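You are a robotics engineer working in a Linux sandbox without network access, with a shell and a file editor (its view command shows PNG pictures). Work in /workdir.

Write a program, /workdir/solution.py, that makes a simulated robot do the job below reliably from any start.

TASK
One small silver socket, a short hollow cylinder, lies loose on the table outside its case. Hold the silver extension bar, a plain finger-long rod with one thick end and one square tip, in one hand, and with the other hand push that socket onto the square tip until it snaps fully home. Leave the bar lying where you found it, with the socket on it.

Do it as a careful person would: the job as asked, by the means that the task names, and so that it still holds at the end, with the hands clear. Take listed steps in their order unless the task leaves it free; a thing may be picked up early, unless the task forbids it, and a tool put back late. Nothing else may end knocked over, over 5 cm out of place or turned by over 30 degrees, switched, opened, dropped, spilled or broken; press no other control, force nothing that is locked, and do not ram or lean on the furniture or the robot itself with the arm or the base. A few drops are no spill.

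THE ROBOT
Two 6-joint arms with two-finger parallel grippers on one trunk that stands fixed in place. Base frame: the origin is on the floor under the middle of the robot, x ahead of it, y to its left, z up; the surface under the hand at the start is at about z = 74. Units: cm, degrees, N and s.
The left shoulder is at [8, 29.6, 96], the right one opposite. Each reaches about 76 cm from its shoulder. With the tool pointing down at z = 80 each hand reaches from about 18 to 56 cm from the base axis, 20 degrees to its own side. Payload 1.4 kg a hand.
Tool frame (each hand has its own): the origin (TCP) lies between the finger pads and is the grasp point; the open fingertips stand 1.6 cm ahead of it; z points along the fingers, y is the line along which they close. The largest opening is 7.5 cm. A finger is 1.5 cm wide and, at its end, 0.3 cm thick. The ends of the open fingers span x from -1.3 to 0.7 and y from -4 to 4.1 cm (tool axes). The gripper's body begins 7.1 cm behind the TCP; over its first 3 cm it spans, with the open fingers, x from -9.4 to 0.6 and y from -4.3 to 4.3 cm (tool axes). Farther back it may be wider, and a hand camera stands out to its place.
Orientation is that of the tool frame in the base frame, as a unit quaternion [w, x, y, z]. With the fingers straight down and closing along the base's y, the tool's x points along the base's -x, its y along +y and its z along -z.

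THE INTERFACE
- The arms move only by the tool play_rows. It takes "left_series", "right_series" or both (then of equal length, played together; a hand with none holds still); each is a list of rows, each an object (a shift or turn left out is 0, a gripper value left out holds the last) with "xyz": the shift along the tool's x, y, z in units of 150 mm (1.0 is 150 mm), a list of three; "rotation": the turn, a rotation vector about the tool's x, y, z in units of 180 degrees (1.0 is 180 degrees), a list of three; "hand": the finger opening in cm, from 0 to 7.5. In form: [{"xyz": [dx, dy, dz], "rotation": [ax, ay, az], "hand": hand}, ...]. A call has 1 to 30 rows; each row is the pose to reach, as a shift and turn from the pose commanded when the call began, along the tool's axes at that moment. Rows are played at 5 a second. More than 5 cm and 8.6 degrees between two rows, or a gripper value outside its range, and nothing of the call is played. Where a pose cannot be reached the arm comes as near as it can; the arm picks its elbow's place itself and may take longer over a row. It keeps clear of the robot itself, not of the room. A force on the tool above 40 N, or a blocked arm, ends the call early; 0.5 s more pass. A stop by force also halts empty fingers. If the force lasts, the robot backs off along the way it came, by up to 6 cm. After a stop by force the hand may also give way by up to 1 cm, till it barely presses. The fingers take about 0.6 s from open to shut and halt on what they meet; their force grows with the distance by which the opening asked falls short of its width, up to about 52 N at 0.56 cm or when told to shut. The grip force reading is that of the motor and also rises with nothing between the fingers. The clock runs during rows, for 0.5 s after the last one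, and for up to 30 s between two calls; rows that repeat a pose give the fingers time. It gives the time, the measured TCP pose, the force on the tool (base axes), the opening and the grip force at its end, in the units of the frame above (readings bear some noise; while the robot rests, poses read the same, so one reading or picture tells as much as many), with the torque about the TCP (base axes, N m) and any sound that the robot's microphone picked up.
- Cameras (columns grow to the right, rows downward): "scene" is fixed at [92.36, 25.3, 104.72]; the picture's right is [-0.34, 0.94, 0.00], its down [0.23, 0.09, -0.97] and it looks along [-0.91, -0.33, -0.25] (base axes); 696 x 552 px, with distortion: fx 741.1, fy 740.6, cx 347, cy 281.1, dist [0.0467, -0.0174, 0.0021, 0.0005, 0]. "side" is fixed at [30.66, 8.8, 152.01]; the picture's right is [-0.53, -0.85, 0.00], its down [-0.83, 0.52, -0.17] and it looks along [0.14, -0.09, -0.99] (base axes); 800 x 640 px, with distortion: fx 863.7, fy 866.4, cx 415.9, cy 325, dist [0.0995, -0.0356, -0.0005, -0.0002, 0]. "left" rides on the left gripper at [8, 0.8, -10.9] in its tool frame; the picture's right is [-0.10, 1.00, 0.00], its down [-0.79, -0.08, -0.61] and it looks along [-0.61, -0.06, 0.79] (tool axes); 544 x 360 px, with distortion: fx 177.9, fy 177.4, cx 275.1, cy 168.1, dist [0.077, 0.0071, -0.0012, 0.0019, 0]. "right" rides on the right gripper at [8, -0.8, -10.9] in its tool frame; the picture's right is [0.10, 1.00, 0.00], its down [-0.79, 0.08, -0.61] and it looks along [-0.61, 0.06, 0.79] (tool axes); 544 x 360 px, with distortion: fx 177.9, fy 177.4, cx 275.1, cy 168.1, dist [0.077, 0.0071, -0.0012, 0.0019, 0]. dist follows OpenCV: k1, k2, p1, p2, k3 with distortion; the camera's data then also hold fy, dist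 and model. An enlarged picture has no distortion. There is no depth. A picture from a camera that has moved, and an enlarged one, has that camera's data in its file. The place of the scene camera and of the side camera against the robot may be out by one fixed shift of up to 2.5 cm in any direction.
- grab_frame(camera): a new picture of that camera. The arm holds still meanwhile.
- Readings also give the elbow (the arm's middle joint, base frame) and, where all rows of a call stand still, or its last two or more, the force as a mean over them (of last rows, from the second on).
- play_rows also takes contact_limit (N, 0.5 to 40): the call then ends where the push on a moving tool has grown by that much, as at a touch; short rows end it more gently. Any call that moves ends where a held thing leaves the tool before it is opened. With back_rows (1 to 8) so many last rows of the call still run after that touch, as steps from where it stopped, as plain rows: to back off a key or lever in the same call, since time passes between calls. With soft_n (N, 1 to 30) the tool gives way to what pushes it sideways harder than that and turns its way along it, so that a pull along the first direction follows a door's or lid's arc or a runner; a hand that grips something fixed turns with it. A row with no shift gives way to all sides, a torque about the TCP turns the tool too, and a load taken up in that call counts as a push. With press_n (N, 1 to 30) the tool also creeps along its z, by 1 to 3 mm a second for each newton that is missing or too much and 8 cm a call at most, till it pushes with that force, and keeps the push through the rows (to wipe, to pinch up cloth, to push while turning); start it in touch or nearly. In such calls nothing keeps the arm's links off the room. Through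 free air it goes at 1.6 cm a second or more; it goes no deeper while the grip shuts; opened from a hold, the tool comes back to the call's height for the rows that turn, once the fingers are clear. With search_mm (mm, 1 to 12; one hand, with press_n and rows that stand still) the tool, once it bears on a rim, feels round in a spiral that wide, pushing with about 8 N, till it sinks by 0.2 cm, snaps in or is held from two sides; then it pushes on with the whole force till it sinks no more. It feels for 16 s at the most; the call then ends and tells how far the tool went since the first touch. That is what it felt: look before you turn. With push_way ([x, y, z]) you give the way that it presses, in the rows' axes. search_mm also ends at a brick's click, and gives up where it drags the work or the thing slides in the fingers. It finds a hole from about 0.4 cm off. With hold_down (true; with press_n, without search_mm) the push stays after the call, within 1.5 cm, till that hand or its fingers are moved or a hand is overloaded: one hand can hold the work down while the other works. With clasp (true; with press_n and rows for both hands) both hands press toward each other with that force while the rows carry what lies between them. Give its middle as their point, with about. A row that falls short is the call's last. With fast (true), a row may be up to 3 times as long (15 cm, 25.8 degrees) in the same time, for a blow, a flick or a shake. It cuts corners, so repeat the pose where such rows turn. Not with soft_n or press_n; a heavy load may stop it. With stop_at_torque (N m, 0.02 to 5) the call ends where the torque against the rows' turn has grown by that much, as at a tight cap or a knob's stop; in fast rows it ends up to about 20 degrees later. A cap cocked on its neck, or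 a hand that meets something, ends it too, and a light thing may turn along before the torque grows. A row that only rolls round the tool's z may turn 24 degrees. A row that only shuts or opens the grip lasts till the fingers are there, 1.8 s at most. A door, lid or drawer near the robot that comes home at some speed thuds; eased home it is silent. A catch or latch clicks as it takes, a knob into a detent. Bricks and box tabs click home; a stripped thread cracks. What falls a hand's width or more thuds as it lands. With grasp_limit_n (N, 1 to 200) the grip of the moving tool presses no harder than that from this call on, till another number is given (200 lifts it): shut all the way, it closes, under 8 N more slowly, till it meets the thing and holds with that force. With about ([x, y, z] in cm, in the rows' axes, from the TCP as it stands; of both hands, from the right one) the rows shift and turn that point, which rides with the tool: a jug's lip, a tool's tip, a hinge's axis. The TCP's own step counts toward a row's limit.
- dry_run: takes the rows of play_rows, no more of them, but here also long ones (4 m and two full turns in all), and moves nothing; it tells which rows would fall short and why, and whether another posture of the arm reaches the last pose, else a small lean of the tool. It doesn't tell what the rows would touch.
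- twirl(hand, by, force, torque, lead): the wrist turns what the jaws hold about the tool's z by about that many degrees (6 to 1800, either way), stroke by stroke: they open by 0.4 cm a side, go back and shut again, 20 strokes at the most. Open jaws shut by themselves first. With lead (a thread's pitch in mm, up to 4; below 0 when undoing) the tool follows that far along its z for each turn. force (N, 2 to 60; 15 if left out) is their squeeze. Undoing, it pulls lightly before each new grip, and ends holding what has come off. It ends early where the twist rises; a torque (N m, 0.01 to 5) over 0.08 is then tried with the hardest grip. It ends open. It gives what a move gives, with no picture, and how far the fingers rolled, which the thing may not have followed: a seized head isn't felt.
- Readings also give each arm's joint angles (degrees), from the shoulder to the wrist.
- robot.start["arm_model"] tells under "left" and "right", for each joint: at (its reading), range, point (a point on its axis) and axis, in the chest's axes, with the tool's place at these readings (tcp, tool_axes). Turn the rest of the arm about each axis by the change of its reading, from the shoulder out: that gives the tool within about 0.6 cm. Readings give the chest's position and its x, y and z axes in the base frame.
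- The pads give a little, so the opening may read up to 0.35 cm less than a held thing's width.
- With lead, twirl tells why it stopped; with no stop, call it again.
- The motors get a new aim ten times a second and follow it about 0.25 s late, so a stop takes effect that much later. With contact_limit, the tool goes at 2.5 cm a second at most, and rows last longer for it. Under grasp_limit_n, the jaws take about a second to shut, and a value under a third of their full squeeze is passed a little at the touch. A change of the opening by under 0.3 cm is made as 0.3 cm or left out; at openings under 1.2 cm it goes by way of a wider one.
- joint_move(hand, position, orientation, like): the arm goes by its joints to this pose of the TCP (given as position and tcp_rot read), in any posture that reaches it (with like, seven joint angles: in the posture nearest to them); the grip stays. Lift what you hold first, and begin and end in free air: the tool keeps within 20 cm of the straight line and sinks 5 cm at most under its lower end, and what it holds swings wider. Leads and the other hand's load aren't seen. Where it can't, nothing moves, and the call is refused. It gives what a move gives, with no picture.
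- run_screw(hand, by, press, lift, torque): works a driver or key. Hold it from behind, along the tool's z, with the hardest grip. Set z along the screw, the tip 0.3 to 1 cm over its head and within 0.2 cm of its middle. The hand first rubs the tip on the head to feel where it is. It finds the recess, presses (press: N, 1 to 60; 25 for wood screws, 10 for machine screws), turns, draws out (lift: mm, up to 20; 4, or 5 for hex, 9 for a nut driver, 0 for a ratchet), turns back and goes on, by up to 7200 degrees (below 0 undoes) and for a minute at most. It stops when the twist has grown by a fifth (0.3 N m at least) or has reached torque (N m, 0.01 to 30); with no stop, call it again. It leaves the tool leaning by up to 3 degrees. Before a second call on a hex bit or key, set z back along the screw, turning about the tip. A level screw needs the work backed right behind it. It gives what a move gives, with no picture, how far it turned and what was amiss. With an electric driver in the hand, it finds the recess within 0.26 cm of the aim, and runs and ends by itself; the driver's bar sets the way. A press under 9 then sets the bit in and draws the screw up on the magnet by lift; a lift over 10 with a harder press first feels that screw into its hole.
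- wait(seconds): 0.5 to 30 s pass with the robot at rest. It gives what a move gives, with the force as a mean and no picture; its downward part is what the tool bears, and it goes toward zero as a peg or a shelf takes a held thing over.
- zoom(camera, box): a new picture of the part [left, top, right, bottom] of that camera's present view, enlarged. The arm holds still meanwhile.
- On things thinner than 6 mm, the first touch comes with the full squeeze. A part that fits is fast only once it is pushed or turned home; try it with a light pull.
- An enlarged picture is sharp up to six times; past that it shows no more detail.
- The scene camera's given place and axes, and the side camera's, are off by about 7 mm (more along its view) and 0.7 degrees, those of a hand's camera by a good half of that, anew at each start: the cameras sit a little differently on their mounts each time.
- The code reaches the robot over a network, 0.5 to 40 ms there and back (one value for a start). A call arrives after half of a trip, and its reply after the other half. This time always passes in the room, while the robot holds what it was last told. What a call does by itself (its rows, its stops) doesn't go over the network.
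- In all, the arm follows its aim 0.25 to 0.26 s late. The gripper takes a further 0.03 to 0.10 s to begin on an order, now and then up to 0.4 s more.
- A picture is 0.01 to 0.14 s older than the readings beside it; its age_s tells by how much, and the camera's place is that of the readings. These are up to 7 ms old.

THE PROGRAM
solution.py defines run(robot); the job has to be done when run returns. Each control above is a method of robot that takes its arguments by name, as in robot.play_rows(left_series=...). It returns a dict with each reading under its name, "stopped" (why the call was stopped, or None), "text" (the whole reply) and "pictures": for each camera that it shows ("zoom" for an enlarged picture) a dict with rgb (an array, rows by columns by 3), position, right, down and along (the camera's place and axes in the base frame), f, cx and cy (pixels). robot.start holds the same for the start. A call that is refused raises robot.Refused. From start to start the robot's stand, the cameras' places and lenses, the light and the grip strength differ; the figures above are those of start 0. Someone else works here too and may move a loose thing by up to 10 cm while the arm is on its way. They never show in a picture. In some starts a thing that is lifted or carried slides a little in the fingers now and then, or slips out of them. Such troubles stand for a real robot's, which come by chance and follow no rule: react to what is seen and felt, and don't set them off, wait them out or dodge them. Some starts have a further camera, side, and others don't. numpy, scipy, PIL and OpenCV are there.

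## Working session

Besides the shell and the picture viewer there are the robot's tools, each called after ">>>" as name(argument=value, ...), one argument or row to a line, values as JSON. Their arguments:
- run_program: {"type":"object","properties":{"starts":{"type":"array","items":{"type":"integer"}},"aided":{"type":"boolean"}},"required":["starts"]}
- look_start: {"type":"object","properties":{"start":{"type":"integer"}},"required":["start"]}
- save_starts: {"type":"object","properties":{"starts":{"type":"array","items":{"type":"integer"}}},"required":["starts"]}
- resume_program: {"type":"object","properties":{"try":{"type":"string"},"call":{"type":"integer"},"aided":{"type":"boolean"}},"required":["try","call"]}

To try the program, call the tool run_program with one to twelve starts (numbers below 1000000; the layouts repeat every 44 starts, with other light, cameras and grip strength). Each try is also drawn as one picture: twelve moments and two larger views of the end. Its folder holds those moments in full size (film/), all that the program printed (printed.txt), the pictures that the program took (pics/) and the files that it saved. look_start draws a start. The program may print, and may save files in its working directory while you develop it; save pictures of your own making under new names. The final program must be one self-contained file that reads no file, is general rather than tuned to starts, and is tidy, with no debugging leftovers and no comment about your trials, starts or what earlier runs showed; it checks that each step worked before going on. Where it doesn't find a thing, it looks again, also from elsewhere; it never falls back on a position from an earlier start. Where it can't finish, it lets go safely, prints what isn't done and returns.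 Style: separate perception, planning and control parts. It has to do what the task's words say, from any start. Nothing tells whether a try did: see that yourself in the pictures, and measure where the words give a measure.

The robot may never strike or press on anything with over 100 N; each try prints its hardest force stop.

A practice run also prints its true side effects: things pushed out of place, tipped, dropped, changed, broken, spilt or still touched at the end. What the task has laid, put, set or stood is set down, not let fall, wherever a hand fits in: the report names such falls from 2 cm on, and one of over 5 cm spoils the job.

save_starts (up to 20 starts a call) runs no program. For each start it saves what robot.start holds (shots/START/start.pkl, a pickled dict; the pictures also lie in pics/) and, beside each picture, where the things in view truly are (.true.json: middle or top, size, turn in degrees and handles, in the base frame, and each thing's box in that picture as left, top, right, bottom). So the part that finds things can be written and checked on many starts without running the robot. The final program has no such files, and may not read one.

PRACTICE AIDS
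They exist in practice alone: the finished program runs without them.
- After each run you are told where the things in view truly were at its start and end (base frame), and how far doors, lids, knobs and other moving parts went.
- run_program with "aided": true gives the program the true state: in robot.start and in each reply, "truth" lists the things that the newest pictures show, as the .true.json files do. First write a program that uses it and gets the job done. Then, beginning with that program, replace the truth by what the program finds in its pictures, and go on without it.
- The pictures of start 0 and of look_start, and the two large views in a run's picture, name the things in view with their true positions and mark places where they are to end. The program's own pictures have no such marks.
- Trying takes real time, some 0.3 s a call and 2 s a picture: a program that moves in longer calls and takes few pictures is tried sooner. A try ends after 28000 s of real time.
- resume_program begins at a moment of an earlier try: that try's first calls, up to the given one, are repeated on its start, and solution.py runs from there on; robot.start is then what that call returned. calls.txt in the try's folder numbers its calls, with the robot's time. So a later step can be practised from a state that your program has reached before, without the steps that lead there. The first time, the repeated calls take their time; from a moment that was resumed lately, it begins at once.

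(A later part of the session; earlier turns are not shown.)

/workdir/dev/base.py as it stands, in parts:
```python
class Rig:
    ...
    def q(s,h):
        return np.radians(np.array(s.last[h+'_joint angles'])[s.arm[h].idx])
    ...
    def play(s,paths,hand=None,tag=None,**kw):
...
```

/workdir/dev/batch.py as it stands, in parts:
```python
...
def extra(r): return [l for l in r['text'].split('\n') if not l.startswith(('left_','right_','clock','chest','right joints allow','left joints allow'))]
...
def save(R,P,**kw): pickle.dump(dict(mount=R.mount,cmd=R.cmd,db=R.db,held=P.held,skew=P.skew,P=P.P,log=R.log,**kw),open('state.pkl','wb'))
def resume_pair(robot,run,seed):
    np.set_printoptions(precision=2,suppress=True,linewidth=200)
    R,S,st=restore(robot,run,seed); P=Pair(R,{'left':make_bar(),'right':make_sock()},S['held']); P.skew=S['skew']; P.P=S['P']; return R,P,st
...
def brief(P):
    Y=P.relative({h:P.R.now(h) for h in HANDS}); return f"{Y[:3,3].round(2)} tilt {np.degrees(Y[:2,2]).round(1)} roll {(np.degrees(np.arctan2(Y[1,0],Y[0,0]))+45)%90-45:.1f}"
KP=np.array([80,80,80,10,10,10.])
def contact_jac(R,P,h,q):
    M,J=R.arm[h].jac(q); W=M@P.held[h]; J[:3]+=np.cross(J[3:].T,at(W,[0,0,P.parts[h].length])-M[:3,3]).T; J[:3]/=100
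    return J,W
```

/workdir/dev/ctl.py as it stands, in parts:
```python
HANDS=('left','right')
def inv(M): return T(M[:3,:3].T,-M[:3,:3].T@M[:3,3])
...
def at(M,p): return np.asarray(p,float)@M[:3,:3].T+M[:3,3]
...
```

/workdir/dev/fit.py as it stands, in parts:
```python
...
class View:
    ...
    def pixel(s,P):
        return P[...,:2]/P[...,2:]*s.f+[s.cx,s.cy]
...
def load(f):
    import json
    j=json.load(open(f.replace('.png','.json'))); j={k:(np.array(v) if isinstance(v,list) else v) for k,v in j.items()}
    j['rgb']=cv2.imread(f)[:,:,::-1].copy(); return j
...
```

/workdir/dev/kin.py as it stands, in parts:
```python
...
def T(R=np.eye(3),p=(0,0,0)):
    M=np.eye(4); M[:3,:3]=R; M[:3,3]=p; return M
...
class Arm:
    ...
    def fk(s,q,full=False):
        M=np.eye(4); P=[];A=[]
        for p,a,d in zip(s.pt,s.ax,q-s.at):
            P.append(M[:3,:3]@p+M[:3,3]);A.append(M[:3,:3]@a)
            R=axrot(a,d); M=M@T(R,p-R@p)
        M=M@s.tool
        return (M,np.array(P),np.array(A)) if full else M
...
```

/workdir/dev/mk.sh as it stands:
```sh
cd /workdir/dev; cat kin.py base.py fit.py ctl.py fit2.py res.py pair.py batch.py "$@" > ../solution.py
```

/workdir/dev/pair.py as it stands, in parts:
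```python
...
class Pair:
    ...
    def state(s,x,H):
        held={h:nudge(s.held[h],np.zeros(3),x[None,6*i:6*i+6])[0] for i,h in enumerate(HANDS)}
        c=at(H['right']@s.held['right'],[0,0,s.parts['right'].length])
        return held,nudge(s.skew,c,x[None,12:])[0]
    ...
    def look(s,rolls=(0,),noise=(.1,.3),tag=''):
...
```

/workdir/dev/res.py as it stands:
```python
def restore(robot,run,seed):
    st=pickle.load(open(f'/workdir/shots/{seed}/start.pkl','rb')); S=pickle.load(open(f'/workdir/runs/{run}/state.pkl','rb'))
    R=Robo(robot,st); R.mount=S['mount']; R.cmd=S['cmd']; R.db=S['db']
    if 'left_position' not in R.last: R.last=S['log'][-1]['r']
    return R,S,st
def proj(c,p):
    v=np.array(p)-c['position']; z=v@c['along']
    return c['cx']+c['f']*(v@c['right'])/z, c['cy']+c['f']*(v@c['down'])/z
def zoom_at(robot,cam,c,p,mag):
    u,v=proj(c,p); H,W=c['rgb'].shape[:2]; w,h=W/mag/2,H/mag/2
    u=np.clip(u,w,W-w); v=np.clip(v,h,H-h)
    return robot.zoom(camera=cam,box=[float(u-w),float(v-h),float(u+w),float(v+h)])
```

```bash
cd /workdir; cat > dev/e12.py <<'E'
def run(robot):
    R,P,st=resume_pair(robot,'014_start0',0); sc=st['pictures']['scene']; q=pickle.load(open('/workdir/runs/014_start0/state.pkl','rb'))['q']
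    Wb=R.arm['left'].fk(q['left'])@P.held['left']
    J={h:contact_jac(R,P,h,q[h])[0] for h in HANDS}; bias={'left':np.radians([0,0,0,.5,0,0]),'right':np.zeros(6)}
    def pose(h,f): return R.arm[h].fk(q[h]+bias[h]+J[h][:3].T@(Wb[:3,:3]@f*(1 if h=='left' else -1))/KP)
    def seq(Fs,pic=False):
        r=R.play({h:[pose(h,[0,0,F]) for F in Fs] for h in HANDS}); print(Fs[-1],max(Fs),len(Fs),brief(P),np.round([Wb[:3,2]@r[h+'_wrist_force'] for h in HANDS],1),[e[:40] for e in extra(r)],r['clock'])
        if pic: zoom_at(robot,'scene',sc,at(Wb,[0,0,7.])-[0,0,1],6)
    seq([4,6,8,10,12,14,16,18,20,18,14,10,6,2,2],True)
    seq([4,6,8,10,12,14,16,18,20,22,24,26,22,18,14,10,6,2,2])
    for F in (-2,-4,-6): seq([F,F,F])
    seq([-4,-2,0,0],True)
    for F in (17,19,22,26): seq([4,8,12,16,(16+F)/2]+[F]*15+[20,16,12,8,4,2,2])
    P.look(tag='p'); robot.wait(seconds=.5); save(R,P,q=q)
E
bash dev/mk.sh e12.py
```

```text
(no output)
```

>>> resume_program(
  try="014_start0",
  call=152,
)

```text
start 0: the program ran to its end; ended at 215 s after 15 calls; force stops 0; side effects: extension bar was pushed out of place; extension bar is still touched; socket is still touched; picture: runs/017_start0/film.png
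truly, at the start (base frame, cm): extension bar middle [48.0, 1.2, 74.7], turned 0.0 degrees; 10 mm socket middle [44.7, -5.0, 74.8], turned -90.0 degrees; 2.1 mm hex key middle [54.8, -19.6, 74.4], turned -170.0 degrees; multimeter dial middle [58.6, 31.0, 77.9], turned to -60.0 degrees (shut -60.0, open 60.0); 2.2 mm hex key middle [56.6, -17.0, 75.7], turned -74.0 degrees; 3 mm hex key middle [56.7, -15.9, 75.7], turned -74.0 degrees; 2.5 mm hex key middle [56.7, -16.5, 75.7], turned -74.0 degrees; 2 mm hex key middle [56.7, -17.2, 75.7], turned -74.0 degrees; 1.5 mm hex key middle [56.8, -17.6, 75.7], turned -74.0 degrees; 1.3 mm hex key middle [56.8, -17.9, 75.7], turned -74.0 degrees; 4 mm hex key middle [55.8, -19.0, 74.2], turned 8.0 degrees; hex key holder middle [58.0, -15.3, 74.9], turned -74.0 degrees; 4.5 mm hex key middle [57.7, -16.6, 75.2], turned -74.0 degrees; 5 mm hex key middle [57.8, -15.9, 75.2], turned -74.0 degrees; 3.5 mm hex key middle [57.8, -17.8, 75.2], turned -74.0 degrees; 6 mm hex key middle [57.8, -15.0, 75.2], turned -74.0 degrees
truly, at the end (base frame, cm): extension bar middle [36.2, 8.4, 79.8], turned 23.0 degrees; 10 mm socket middle [37.8, 4.9, 79.8], turned 24.0 degrees; 3 mm hex key middle [56.7, -15.9, 75.7], turned -74.0 degrees; 6 mm hex key middle [57.8, -15.0, 75.2], turned -74.0 degrees; 2.5 mm hex key middle [56.7, -16.5, 75.7], turned -74.0 degrees; 2.2 mm hex key middle [56.6, -17.0, 75.7], turned -74.0 degrees; 5 mm hex key middle [57.8, -15.9, 75.2], turned -74.0 degrees; hex key holder middle [58.0, -15.3, 74.9], turned -74.0 degrees; 2 mm hex key middle [56.7, -17.2, 75.7], turned -74.0 degrees; 4.5 mm hex key middle [57.7, -16.6, 75.2], turned -74.0 degrees; 1.5 mm hex key middle [56.8, -17.6, 75.7], turned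 -74.0 degrees; 2.1 mm hex key middle [54.8, -19.6, 74.4], turned -170.0 degrees; 1.3 mm hex key middle [56.8, -17.9, 75.7], turned -74.0 degrees; 3.5 mm hex key middle [57.8, -17.8, 75.2], turned -74.0 degrees; 4 mm hex key middle [55.8, -19.0, 74.2], turned 8.0 degrees; multimeter dial middle [58.6, 31.0, 77.9], turned to -60.0 degrees (shut -60.0, open 60.0)
truly, parts that move: multimeter dial turns from -60 (shut) to 60 (open) degrees: -60 at the start, -60 to -60 on the way, -60 at the end
2 20 15 [-0.06  0.08 -1.12] tilt [-0.2 -2.5] roll 0.4 [-1.1 -0.4] ['heard: snap'] 180.4
2 26 19 [-0.03  0.08 -1.14] tilt [-0.4 -2.5] roll 0.0 [-1.1  0.3] [] 184.9
-2 -2 3 [-0.   -0.01 -0.52] tilt [-0.4 -1.2] roll 0.2 [ 2.1 -1.2] [] 186.0
-4 -4 3 [-0.02  0.   -0.37] tilt [-0.2 -1. ] roll -0.0 [ 3.6 -4.1] [] 187.1
-6 -6 3 [ 0.03  0.03 -0.19] tilt [-0.2 -0.4] roll -0.1 [ 6.5 -6.8] [] 188.2
0 0 4 [-0.02  0.04 -0.65] tilt [-0.4 -1.7] roll 0.1 [ 0.4 -1.6] [] 189.6
2 20 27 [-0.06  0.11 -1.14] tilt [-0.2 -2.4] roll -0.0 [0.4 0.7] [] 195.5
2 20 27 [-0.06  0.11 -1.15] tilt [-0.2 -2.2] roll 0.1 [0.1 0.7] [] 201.5
2 22 27 [-0.01  0.09 -1.15] tilt [-0.2 -2. ] roll 0.2 [-2.4  0.8] [] 207.4
2 26 27 [-0.06  0.08 -1.01] tilt [-0.3 -2.2] roll -0.1 [-0.6  0.7] [] 213.3
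p scores [0.51, 0.61, 0.44, 0.46] rel [-0.01  0.02 -1.01]+-[0.04 0.04 0.12] tilt [-0.1 -2. ] roll -0.1 skew [ 0.36 -1.54 -0.97] [-1.4 -1.2  0.2]
```

```bash
mkdir -p /workdir/src; cd /workdir/src; cat > a_geometry.py <<'E'
"""Push a loose socket onto the square tip of an extension bar, with two arms.

One hand takes the bar by its thick end, the other the socket by its hex end, so that each hand
camera looks along its own part at the other one.  The cameras line the parts up just above the
table, the arms press them together, and the bar is laid back where it was found.

Units are cm, radians and N.  Poses are 4x4 matrices.  A part's frame has its origin in the
part's rear face and its z along the axis, toward the end that mates.
"""
from collections import namedtuple

import cv2
import numpy as np
from scipy.linalg import block_diag
from scipy.spatial.transform import Rotation

HANDS = ("left", "right")
OTHER = {"left": "right", "right": "left"}
SIDE = {"left": 1.0, "right": -1.0}
TABLE_Z = 74.0
DEGREE = np.pi / 180
RANDOM = np.random.default_rng(0)


class Setback(Exception):
    """A step did not work; the job goes on from whatever state things are in."""


# ======================================================================================
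# Geometry
# ======================================================================================

def unit(vector):
    vector = np.asarray(vector, float)
    return vector / np.linalg.norm(vector, axis=-1, keepdims=True)


def rotation(vector):
    return Rotation.from_rotvec(vector).as_matrix()


def turn_between(start, end):
    """Rotation vector, in the outer frame, that takes one orientation to another."""
    return Rotation.from_matrix(end[..., :3, :3] @ np.swapaxes(start[..., :3, :3], -1, -2)).as_rotvec()


def frame(axes=np.eye(3), origin=(0.0, 0.0, 0.0)):
    pose = np.zeros(np.broadcast_shapes(np.shape(axes)[:-2], np.shape(origin)[:-1]) + (4, 4))
    pose[..., :3, :3], pose[..., :3, 3], pose[..., 3, 3] = axes, origin, 1.0
    return pose


def inverse(pose):
    return frame(pose[:3, :3].T, -pose[:3, :3].T @ pose[:3, 3])


def transform(pose, points):
    return np.asarray(points, float) @ pose[:3, :3].T + pose[:3, 3]


def shifted(pose, shift):
    return frame(pose[..., :3, :3], pose[..., :3, 3] + shift)


def raised(pose, height):
    return shifted(pose, [0.0, 0.0, height])


def screw(angle=0.0, distance=0.0):
    """A turn about z and a shift along it."""
    return frame(rotation([0.0, 0.0, angle]), [0.0, 0.0, distance])


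def on_axis(pose, distance):
    return pose[..., :3, 3] + distance * pose[..., :3, 2]


def heading_of(pose):
    return np.arctan2(pose[1, 2], pose[0, 2])


def level_frame(origin, heading):
    """A frame with its z level along the heading and its x straight down."""
    cos, sin = np.cos(heading), np.sin(heading)
    return frame(np.array([[0, -sin, cos], [0, cos, sin], [-1, 0, 0]]), origin)


def nudged(pose, pivot, steps):
    """Poses shifted and turned by steps (n x 6) about the point `pivot` of their own z axis."""
    axes = rotation(steps[..., 3:]) @ pose[..., :3, :3]
    return frame(axes, on_axis(pose, pivot) + steps[..., :3] - pivot * axes[..., 2])


def steps_from(reference, pivot, poses):
    """The reverse of nudged."""
    return np.concatenate([on_axis(poses, pivot) - on_axis(reference, pivot), turn_between(reference, poses)], -1)


def spread(pose, across, along, tilt, roll, depth=0.0):
    """Covariance of a part's pose (tilt and roll in degrees; depth along the line from the origin)."""
    axial, ray = np.outer(pose[:3, 2], pose[:3, 2]), unit(pose[:3, 3])
    radial = np.eye(3) - axial
    return block_diag(across ** 2 * radial + along ** 2 * axial + depth ** 2 * np.outer(ray, ray),
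                      (tilt ** 2 * radial + roll ** 2 * axial) * DEGREE ** 2)


FACING = frame(np.diag([1.0, -1.0, -1.0]))


E
cat > b_shapes.py <<'E'
# ======================================================================================
# Perception: the shapes that are looked for
# ======================================================================================

Edges = namedtuple("Edges", "points tangents weights")


def circle_edge(radius, z, weight, count=32):
    angle = np.arange(count) * 2 * np.pi / count
    cos, sin = np.cos(angle), np.sin(angle)
    return Edges(np.c_[radius * cos, radius * sin, np.full(count, z)], np.c_[-sin, cos, 0 * cos],
                 np.full(count, weight))


def line_edge(start, end, weight, count):
    start, end = np.array(start, float), np.array(end, float)
    share = (np.arange(count)[:, None] + 0.5) / count
    return Edges(start + share * (end - start), np.tile(unit(end - start), (count, 1)), np.full(count, weight))


def corners(half_width, z, sides):
    angle = (np.arange(sides) + 0.5) * 2 * np.pi / sides
    radius = np.broadcast_to(half_width, 2) / np.cos(np.pi / sides)
    return np.c_[radius[0] * np.cos(angle), radius[1] * np.sin(angle), np.full(sides, z)]


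def polygon_edges(half_width, z, sides, weight):
    points = corners(half_width, z, sides)
    return [line_edge(points[i - 1], points[i], weight, 24 // sides) for i in range(sides)]


def joined(edges):
    return Edges(*(np.concatenate(column) for column in zip(*edges)))


class Part:
    """A turned part: its profile (z, radius), its sharp edges and perhaps a square tip."""

    RAY_STEPS = np.r_[0.06, 0.1, np.arange(0.2, 3, 0.12), np.arange(3, 20, 0.3)][:, None]

    def __init__(self, name, profile, edges, period, tip=None):
        self.name, self.profile, self.tip = name, np.array(profile, float), tip
        self.period = period  # roll after which the rear end looks the same
        self.radius = self.profile[0, 1]
        self.length = tip[2] if tip else self.profile[-1, 0]
        if tip:
            half, start, end = tip
            edges = edges + polygon_edges(half, end, 4, 1.3) + polygon_edges(half, start, 4, 0.6)
            edges += [line_edge(a, b, 1.0, 5) for a, b in zip(corners(half, start, 4), corners(half, end, 4))]
        self.sharp = joined(edges)

    def rolls(self, period=None):
        """Rolls to try where the roll is not known."""
        return np.arange(0, (period or self.period) - 1e-6, 15 * DEGREE)

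    def contains(self, points, margin=-0.025):
        z, radius = points[..., 2], np.hypot(points[..., 0], points[..., 1])
        inside = (z > -margin) & (z < self.profile[-1, 0] + margin) & (radius < np.interp(z, *self.profile.T) + margin)
        if self.tip:
            half, start, end = self.tip
            inside |= (z > start) & (z < end + margin) & (np.abs(points[..., :2]).max(-1) < half + margin)
        return inside

    def silhouette(self, eye):
        bearing, distance = np.arctan2(eye[1], eye[0]), np.hypot(eye[0], eye[1])
        for (z0, r0), (z1, r1) in zip(self.profile[:-1], self.profile[1:]):
            grazing = (r0 + (r1 - r0) / (z1 - z0) * (eye[2] - z0)) / distance
            if abs(grazing) < 1 and z1 - z0 > 0.12:
                for angle in bearing + np.arccos(grazing) * np.array([1, -1]):
                    cos, sin = np.cos(angle), np.sin(angle)
                    yield line_edge([r0 * cos, r0 * sin, z0], [r1 * cos, r1 * sin, z1], 0.6,
                                    max(1, int((z1 - z0) / 0.2)))

    def edges(self, eye, hides=None):
        """The edges that show from the eye; `hides` tells which points lie inside other things."""
        points, tangents, weights = joined([self.sharp, *self.silhouette(eye)])
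        rays = unit(eye - points)
        way = points[:, None] + rays[:, None] * self.RAY_STEPS
        free = ~(self.contains(way) | (hides(way) if hides else False)).any(1)
        weights = weights * np.linalg.norm(np.cross(tangents, rays), axis=1) ** 0.5
        return Edges(points[free], tangents[free], weights[free])


class Fingers:
    """The two fingers in the tool frame."""

    def __init__(self, opening):
        self.half = opening / 2

    def contains(self, points, margin=0.04):
        x, y, back = points[..., 0], np.abs(points[..., 1]) - self.half, 1.6 - points[..., 2]
        thickness = 0.3 + 0.195 * back + 0.25 * np.maximum(back - 2.8, 0)
        return ((back > -margin) & (x < 0.57 + margin) & (x > -0.52 - 0.91 * back - margin)
                & (y > -margin) & (y < thickness + margin))

    def edges(self, eye, hides=None):
        lines = [([0.57, 0.36, 1.3], [0.57, 0.83, -1.1], 14), ([-0.7, 0, 1.4], [-2.25, 0, -0.3], 12),
                 ([0.3, 0, 1.6], [-0.45, 0, 1.6], 4), ([0.52, 0.08, 1.55], [0.52, 0.22, 1.55], 3)]
        outward = np.array([0, self.half, 0])
        return joined([line_edge((start + outward) * [1, side, 1], (end + outward) * [1, side, 1], 1.0, count)
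                       for start, end, count in lines for side in (1, -1)])


BAR_PROFILE = [(0, 0.83), (1.77, 0.83), (2.15, 0.605), (6.38, 0.605), (6.47, 0.485)]
BAR_EDGES = [circle_edge(0.81, 0, 1.0), circle_edge(0.83, 1.29, 0.7), *polygon_edges((0.475, 0.52), 0, 4, 1.3)]
BAR = Part("bar", BAR_PROFILE, BAR_EDGES, np.pi, tip=(0.47, 6.47, 7.5))
SOCKET = Part("socket", [(0, 0.805), (1.33, 0.805), (1.43, 0.815), (2.5, 0.815)],
              [circle_edge(0.775, 0, 1.0), circle_edge(0.76, 1.38, 0.7), circle_edge(0.79, 2.5, 1.0),
               *polygon_edges(0.54, 0, 6, 1.3), *polygon_edges((0.468, 0.515), 2.5, 4, 1.3)], np.pi / 3)
SEATED_GAP = -1.0  # from the end of the tip to the socket's face, when the socket is home
FITTED_BAR = Part("bar with its socket", BAR_PROFILE + [(6.5, 0.815), (9.0, 0.805)],
                  BAR_EDGES + [circle_edge(0.79, 6.5, 1.0), circle_edge(0.8, 7.62, 0.7), circle_edge(0.775, 9.0, 1.0)],
                  np.pi)


E
cat > c_fit.py <<'E'
# ======================================================================================
# Perception: fitting a shape to the edges in a picture
# ======================================================================================

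Fit = namedtuple("Fit", "pose score information")


class Picture:
    """An undistorted picture, as a field of edge directions that does not depend on the light."""

    def __init__(self, data):
        self.rgb, self.focal, self.centre = data["rgb"], data["f"], np.array([data["cx"], data["cy"]])
        image = 16 * np.sqrt(cv2.GaussianBlur(self.rgb.astype(np.float32), (0, 0), 1.0) + 10)
        dx, dy = cv2.Sobel(image, -1, 1, 0, scale=1 / 8), cv2.Sobel(image, -1, 0, 1, scale=1 / 8)
        cos, sin = (dx * dx - dy * dy).mean(2), (2 * dx * dy).mean(2)
        energy = np.hypot(cos, sin) + 1e-9
        cos, sin, slope = cos / energy, sin / energy, np.sqrt(energy)
        noise = max(0.8, 3 * np.percentile(slope, 30))
        weight = slope / (noise + 0.6 * slope + 0.9 * cv2.GaussianBlur(slope, (0, 0), 3))
        field = weight[..., None] * np.dstack([cos, sin, cos * cos - sin * sin, 2 * cos * sin])
        self.fields = {0: field.astype(np.float32)}

    def field(self, blur):
        if blur not in self.fields:
            self.fields[blur] = cv2.GaussianBlur(self.fields[0], (0, 0), blur) * np.float32(np.hypot(1, blur / 2))
        return self.fields[blur]

    def pixels(self, points):
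        return points[..., :2] / points[..., 2:] * self.focal + self.centre

    def project(self, edges, poses):
        """Edge points in the camera frame, their pixels and their normals in the picture."""
        axes = np.swapaxes(poses[:, :3, :3], 1, 2)
        points, tangents = edges.points @ axes + poses[:, None, :3, 3], edges.tangents @ axes
        run = unit(tangents[..., :2] - points[..., :2] / points[..., 2:] * tangents[..., 2:] + 1e-12)
        return points, self.pixels(points), run[..., ::-1] * [-1, 1]

    def strength(self, pixels, normals, blur):
        """How clearly an edge with this normal runs through each pixel."""
        cos, sin = normals[..., 0] ** 2 - normals[..., 1] ** 2, 2 * normals[..., 0] * normals[..., 1]
        places = pixels.reshape(-1, *pixels.shape[-2:]).astype(np.float32)
        found = cv2.remap(self.field(blur), places, None, cv2.INTER_LINEAR).reshape(pixels.shape[:-1] + (4,))
        return (0.6 * (found[..., 0] * cos + found[..., 1] * sin)
                + 0.4 * (found[..., 2] * (cos * cos - sin * sin) + found[..., 3] * 2 * cos * sin))

    def scores(self, edges, poses, blur=0):
        _, pixels, normals = self.project(edges, poses)
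        return self.strength(pixels, normals, blur) @ edges.weights / max(edges.weights.sum(), 25.0)


class Search:
    """Finds a shape near an expected pose (camera frame), within a covariance about the pivot."""

    CHAINS = 24

    def __init__(self, picture, shape, expected, covariance, pivot=0.0, hides=None):
        self.picture, self.shape, self.expected, self.pivot = picture, shape, expected, pivot
        self.covariance, self.prior = covariance, np.linalg.inv(covariance + 1e-10 * np.eye(6))
        self.hides = hides  # for points in the camera frame

    def edges(self, pose):
        hides = self.hides and (lambda points: self.hides(transform(pose, points), pose))
        return self.shape.edges(inverse(pose)[:3, 3], hides)

    def merit(self, edges, poses, blur):
        steps = steps_from(self.expected, self.pivot, poses)
        return self.picture.scores(edges, poses, blur) - 0.004 * ((steps @ self.prior) * steps).sum(1)

    def best(self, edges, poses, blur, count):
        return poses[np.argsort(-self.merit(edges, poses, blur))[:count]]

    def climb(self, edges, poses, widths):
        """Gauss-Newton steps that pull each edge point onto the picture's edge within a width."""
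        offsets = np.linspace(-2, 2, 9)[:, None]
        for width in widths:
            points, pixels, normals = self.picture.project(edges, poses)
            across = pixels[:, None] + width * offsets[..., None] * normals[:, None]
            pull = self.picture.strength(across, normals[:, None], 0 if width < 2.5 else 1.5 if width < 5 else 4)
            pull = np.maximum(pull, 0) ** 3 * np.exp(-offsets ** 2 / 2)
            total = pull.sum(1) + 1e-9
            miss = width * (pull * offsets).sum(1) / total
            depth = points[..., 2:]
            slope = np.concatenate([normals, -(normals * points[..., :2]).sum(-1, keepdims=True) / depth], -1)
            slope *= self.picture.focal / depth
            jacobian = np.concatenate([slope, np.cross(points - on_axis(poses, self.pivot)[:, None], slope)], -1)
            trust = edges.weights * total / (total + 0.15) / (2 * width) ** 2
            weighted = np.swapaxes(jacobian * trust[..., None], 1, 2)
            information = weighted @ jacobian
            away = steps_from(self.expected, self.pivot, poses)
            steps = np.linalg.solve(information + self.prior, 1.5 * weighted @ miss[..., None] - self.prior @ away[..., None])
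            poses = nudged(poses, self.pivot, steps[..., 0])
        return poses, information

    def scan(self):
        """Rough poses: a grid across the line of sight, then random depths and tilts."""
        edges = self.edges(self.expected)
        if len(edges.points) < 8:
            return []
        place = on_axis(self.expected, self.pivot)
        ray = unit(place)
        sideways = unit(np.cross([0, 1, 0], ray))
        plane = np.array([sideways, np.cross(ray, sideways)])
        pitch = 4 * place[2] / self.picture.focal
        reach = 2.5 * np.sqrt(np.diag(plane @ self.covariance[:3, :3] @ plane.T))
        nx, ny = np.minimum(reach / pitch, 40).astype(int) + 1
        grid = np.mgrid[-nx:nx + 1, -ny:ny + 1].reshape(2, -1).T * pitch @ plane
        poses = self.best(edges, shifted(self.expected, grid), 4, 12)
        steps = RANDOM.multivariate_normal(np.zeros(6), self.covariance, 600)
        jitter = RANDOM.normal(0, min(pitch / 2, reach.min() / 2.5), (600, 2)) @ plane
        steps[:, :3] = np.outer(steps[:, :3] @ ray, ray) + jitter
        steps[:12] = 0
        poses = self.best(edges, nudged(poses[np.arange(600) % len(poses)], self.pivot, steps), 4, self.CHAINS)
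        return self.best(edges, self.climb(edges, poses, (6, 6, 4, 4, 3, 3, 2, 2))[0], 1.5, 2)

    def polish(self, pose):
        edges = self.edges(pose)
        if len(edges.points) < 8:
            return Fit(pose, 0.0, np.zeros((6, 6)))
        scatter = np.linalg.inv(self.climb(edges, pose[None], (2,))[1][0] / 40 + self.prior)
        steps = RANDOM.multivariate_normal(np.zeros(6), (scatter + scatter.T) / 2, self.CHAINS)
        steps[0] = 0
        poses, information = self.climb(edges, nudged(pose, self.pivot, steps), (2.4, 2.4, 2, 2, 1.5, 1.5, 1.2, 1.2, 1.2))
        merits = self.merit(edges, poses, 0)
        best = merits.argmax()
        return Fit(poses[best], float(merits[best]), information[best])


def fit_shape(picture, shape, expected, covariance, pivot=0.0, hides=None, rolls=(0.0,)):
    """The best fit over the given rolls, and the roll that it started from."""
    rough = []
    for roll in rolls:
        search = Search(picture, shape, expected @ screw(roll), covariance, pivot, hides)
        rough += [(search.merit(search.edges(pose), pose[None], 1.5)[0], roll, search, pose) for pose in search.scan()]
    fits = [(search.polish(pose), roll) for _, roll, search, pose in sorted(rough, key=lambda r: -r[0])[:4]]
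    return max(fits, key=lambda f: f[0].score, default=(Fit(expected, 0.0, np.zeros((6, 6))), 0.0))


E
```

```text
(no output)
```

```bash
cd /workdir && ls -la . src dev && wc -l src/* dev/*.py && cat src/a_geometry.py
```

```text
.:
total 76
drwxr-xr-x  8 agent agent  4096 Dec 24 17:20 .
drwxr-xr-x 22 root  root   4096 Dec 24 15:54 ..
drwxr-xr-x  2 agent agent  4096 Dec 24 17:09 dev
-rw-r--r--  1 agent agent   950 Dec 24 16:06 mont.py
drwxr-xr-x  2 agent agent  4096 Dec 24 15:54 pics
drwxr-xr-x 17 agent agent  4096 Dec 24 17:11 runs
drwxr-xr-x 50 agent agent  4096 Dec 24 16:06 shots
-rw-r--r--  1 agent agent 33788 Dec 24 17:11 solution.py
drwxr-xr-x  2 agent agent  4096 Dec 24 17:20 src
drwxr-xr-x  3 agent agent  4096 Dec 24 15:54 start0
-rw-r--r--  1 agent agent   553 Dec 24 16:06 summ.py

dev:
total 12508
drwxr-xr-x 2 agent agent     4096 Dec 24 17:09 .
drwxr-xr-x 8 agent agent     4096 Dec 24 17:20 ..
-rw-r--r-- 1 agent agent     1045 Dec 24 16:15 a1.py
-rw-r--r-- 1 agent agent      756 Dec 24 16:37 a10.py
-rw-r--r-- 1 agent agent     2354 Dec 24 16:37 a11.py
-rw-r--r-- 1 agent agent     1410 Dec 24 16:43 a12.py
-rw-r--r-- 1 agent agent      638 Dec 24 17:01 a13.py
-rw-r--r-- 1 agent agent      520 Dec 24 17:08 a14.py
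-rw-r--r-- 1 agent agent      848 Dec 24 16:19 a2.py
-rw-r--r-- 1 agent agent     1747 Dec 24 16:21 a3.pkl
-rw-r--r-- 1 agent agent     1567 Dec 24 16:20 a3.py
-rw-r--r-- 1 agent agent     1034 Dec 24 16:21 a4.py
-rw-r--r-- 1 agent agent     1686 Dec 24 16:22 a5.py
-rw-r--r-- 1 agent agent      854 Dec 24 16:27 a6.py
-rw-r--r-- 1 agent agent     1105 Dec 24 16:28 a7.py
-rw-r--r-- 1 agent agent 12615405 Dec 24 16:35 a8.pkl
-rw-r--r-- 1 agent agent     1065 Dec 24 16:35 a8.py
-rw-r--r-- 1 agent agent      763 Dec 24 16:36 a9.py
-rw-r--r-- 1 agent agent     2289 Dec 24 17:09 base.py
-rw-r--r-- 1 agent agent     4656 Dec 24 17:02 batch.py
-rw-r--r-- 1 agent agent     7843 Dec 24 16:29 ctl.py
-rw-r--r-- 1 agent agent      704 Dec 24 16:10 e1.py
-rw-r--r-- 1 agent agent     1128 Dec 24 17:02 e10.py
-rw-r--r-- 1 agent agent      989 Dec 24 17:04 e11.py
-rw-r--r-- 1 agent agent     1045 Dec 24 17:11 e12.py
-rw-r--r-- 1 agent agent     1626 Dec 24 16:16 e2.py
-rw-r--r-- 1 agent agent     1204 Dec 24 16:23 e3.py
-rw-r--r-- 1 agent agent     1570 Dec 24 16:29 e4.py
-rw-r--r-- 1 agent agent      749 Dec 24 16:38 e5.py
-rw-r--r-- 1 agent agent     1644 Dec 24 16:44 e6.py
-rw-r--r-- 1 agent agent      663 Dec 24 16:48 e7.py
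-rw-r--r-- 1 agent agent      545 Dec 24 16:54 e8.py
-rw-r--r-- 1 agent agent      855 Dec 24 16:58 e9.py
-rw-r--r-- 1 agent agent     6967 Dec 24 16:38 fit.py
-rw-r--r-- 1 agent agent     3847 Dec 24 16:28 fit2.py
-rw-r--r-- 1 agent agent     2253 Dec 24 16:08 kin.py
-rw-r--r-- 1 agent agent      119 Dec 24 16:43 lib.py
-rw-r--r-- 1 agent agent      740 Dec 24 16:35 m.py
-rw-r--r-- 1 agent agent      104 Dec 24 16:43 mk.sh
-rw-r--r-- 1 agent agent     4221 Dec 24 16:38 pair.py
-rw-r--r-- 1 agent agent      834 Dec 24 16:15 plot.py
-rw-r--r-- 1 agent agent      667 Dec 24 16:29 res.py
-rw-r--r-- 1 agent agent      730 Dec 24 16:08 t1.py
-rw-r--r-- 1 agent agent      515 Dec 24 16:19 t2.py

src:
total 28
drwxr-xr-x 2 agent agent 4096 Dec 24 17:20 .
drwxr-xr-x 8 agent agent 4096 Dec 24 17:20 ..
-rw-r--r-- 1 agent agent 3660 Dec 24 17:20 a_geometry.py
-rw-r--r-- 1 agent agent 5787 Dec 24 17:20 b_shapes.py
-rw-r--r-- 1 agent agent 7641 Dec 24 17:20 c_fit.py
  109 src/a_geometry.py
  115 src/b_shapes.py
  137 src/c_fit.py
   19 dev/a1.py
   13 dev/a10.py
   30 dev/a11.py
   21 dev/a12.py
   12 dev/a13.py
   10 dev/a14.py
   14 dev/a2.py
   20 dev/a3.py
   18 dev/a4.py
   27 dev/a5.py
   17 dev/a6.py
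   16 dev/a7.py
   14 dev/a8.py
   12 dev/a9.py
   48 dev/base.py
   68 dev/batch.py
  129 dev/ctl.py
   15 dev/e1.py
   17 dev/e10.py
   11 dev/e11.py
   14 dev/e12.py
   27 dev/e2.py
   19 dev/e3.py
   21 dev/e4.py
   12 dev/e5.py
   25 dev/e6.py
   10 dev/e7.py
    8 dev/e8.py
   11 dev/e9.py
  120 dev/fit.py
   62 dev/fit2.py
   51 dev/kin.py
    2 dev/lib.py
    9 dev/m.py
   63 dev/pair.py
   15 dev/plot.py
   12 dev/res.py
   17 dev/t1.py
   15 dev/t2.py
 1405 total
"""Push a loose socket onto the square tip of an extension bar, with two arms.

One hand takes the bar by its thick end, the other the socket by its hex end, so that each hand
camera looks along its own part at the other one.  The cameras line the parts up just above the
table, the arms press them together, and the bar is laid back where it was found.

Units are cm, radians and N.  Poses are 4x4 matrices.  A part's frame has its origin in the
part's rear face and its z along the axis, toward the end that mates.
"""
from collections import namedtuple

import cv2
import numpy as np
from scipy.linalg import block_diag
from scipy.spatial.transform import Rotation

HANDS = ("left", "right")
OTHER = {"left": "right", "right": "left"}
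SIDE = {"left": 1.0, "right": -1.0}
TABLE_Z = 74.0
DEGREE = np.pi / 180
RANDOM = np.random.default_rng(0)


class Setback(Exception):
    """A step did not work; the job goes on from whatever state things are in."""


# ======================================================================================
# Geometry
# ======================================================================================

def unit(vector):
    vector = np.asarray(vector, float)
    return vector / np.linalg.norm(vector, axis=-1, keepdims=True)


def rotation(vector):
    return Rotation.from_rotvec(vector).as_matrix()


def turn_between(start, end):
    """Rotation vector, in the outer frame, that takes one orientation to another."""
    return Rotation.from_matrix(end[..., :3, :3] @ np.swapaxes(start[..., :3, :3], -1, -2)).as_rotvec()


def frame(axes=np.eye(3), origin=(0.0, 0.0, 0.0)):
    pose = np.zeros(np.broadcast_shapes(np.shape(axes)[:-2], np.shape(origin)[:-1]) + (4, 4))
    pose[..., :3, :3], pose[..., :3, 3], pose[..., 3, 3] = axes, origin, 1.0
    return pose


def inverse(pose):
    return frame(pose[:3, :3].T, -pose[:3, :3].T @ pose[:3, 3])


def transform(pose, points):
    return np.asarray(points, float) @ pose[:3, :3].T + pose[:3, 3]


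def shifted(pose, shift):
    return frame(pose[..., :3, :3], pose[..., :3, 3] + shift)


def raised(pose, height):
    return shifted(pose, [0.0, 0.0, height])


def screw(angle=0.0, distance=0.0):
    """A turn about z and a shift along it."""
    return frame(rotation([0.0, 0.0, angle]), [0.0, 0.0, distance])


def on_axis(pose, distance):
    return pose[..., :3, 3] + distance * pose[..., :3, 2]


def heading_of(pose):
    return np.arctan2(pose[1, 2], pose[0, 2])


def level_frame(origin, heading):
    """A frame with its z level along the heading and its x straight down."""
    cos, sin = np.cos(heading), np.sin(heading)
    return frame(np.array([[0, -sin, cos], [0, cos, sin], [-1, 0, 0]]), origin)


def nudged(pose, pivot, steps):
    """Poses shifted and turned by steps (n x 6) about the point `pivot` of their own z axis."""
    axes = rotation(steps[..., 3:]) @ pose[..., :3, :3]
    return frame(axes, on_axis(pose, pivot) + steps[..., :3] - pivot * axes[..., 2])


def steps_from(reference, pivot, poses):
    """The reverse of nudged."""
    return np.concatenate([on_axis(poses, pivot) - on_axis(reference, pivot), turn_between(reference, poses)], -1)


def spread(pose, across, along, tilt, roll, depth=0.0):
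    """Covariance of a part's pose (tilt and roll in degrees; depth along the line from the origin)."""
    axial, ray = np.outer(pose[:3, 2], pose[:3, 2]), unit(pose[:3, 3])
    radial = np.eye(3) - axial
    return block_diag(across ** 2 * radial + along ** 2 * axial + depth ** 2 * np.outer(ray, ray),
                      (tilt ** 2 * radial + roll ** 2 * axial) * DEGREE ** 2)


FACING = frame(np.diag([1.0, -1.0, -1.0]))
```

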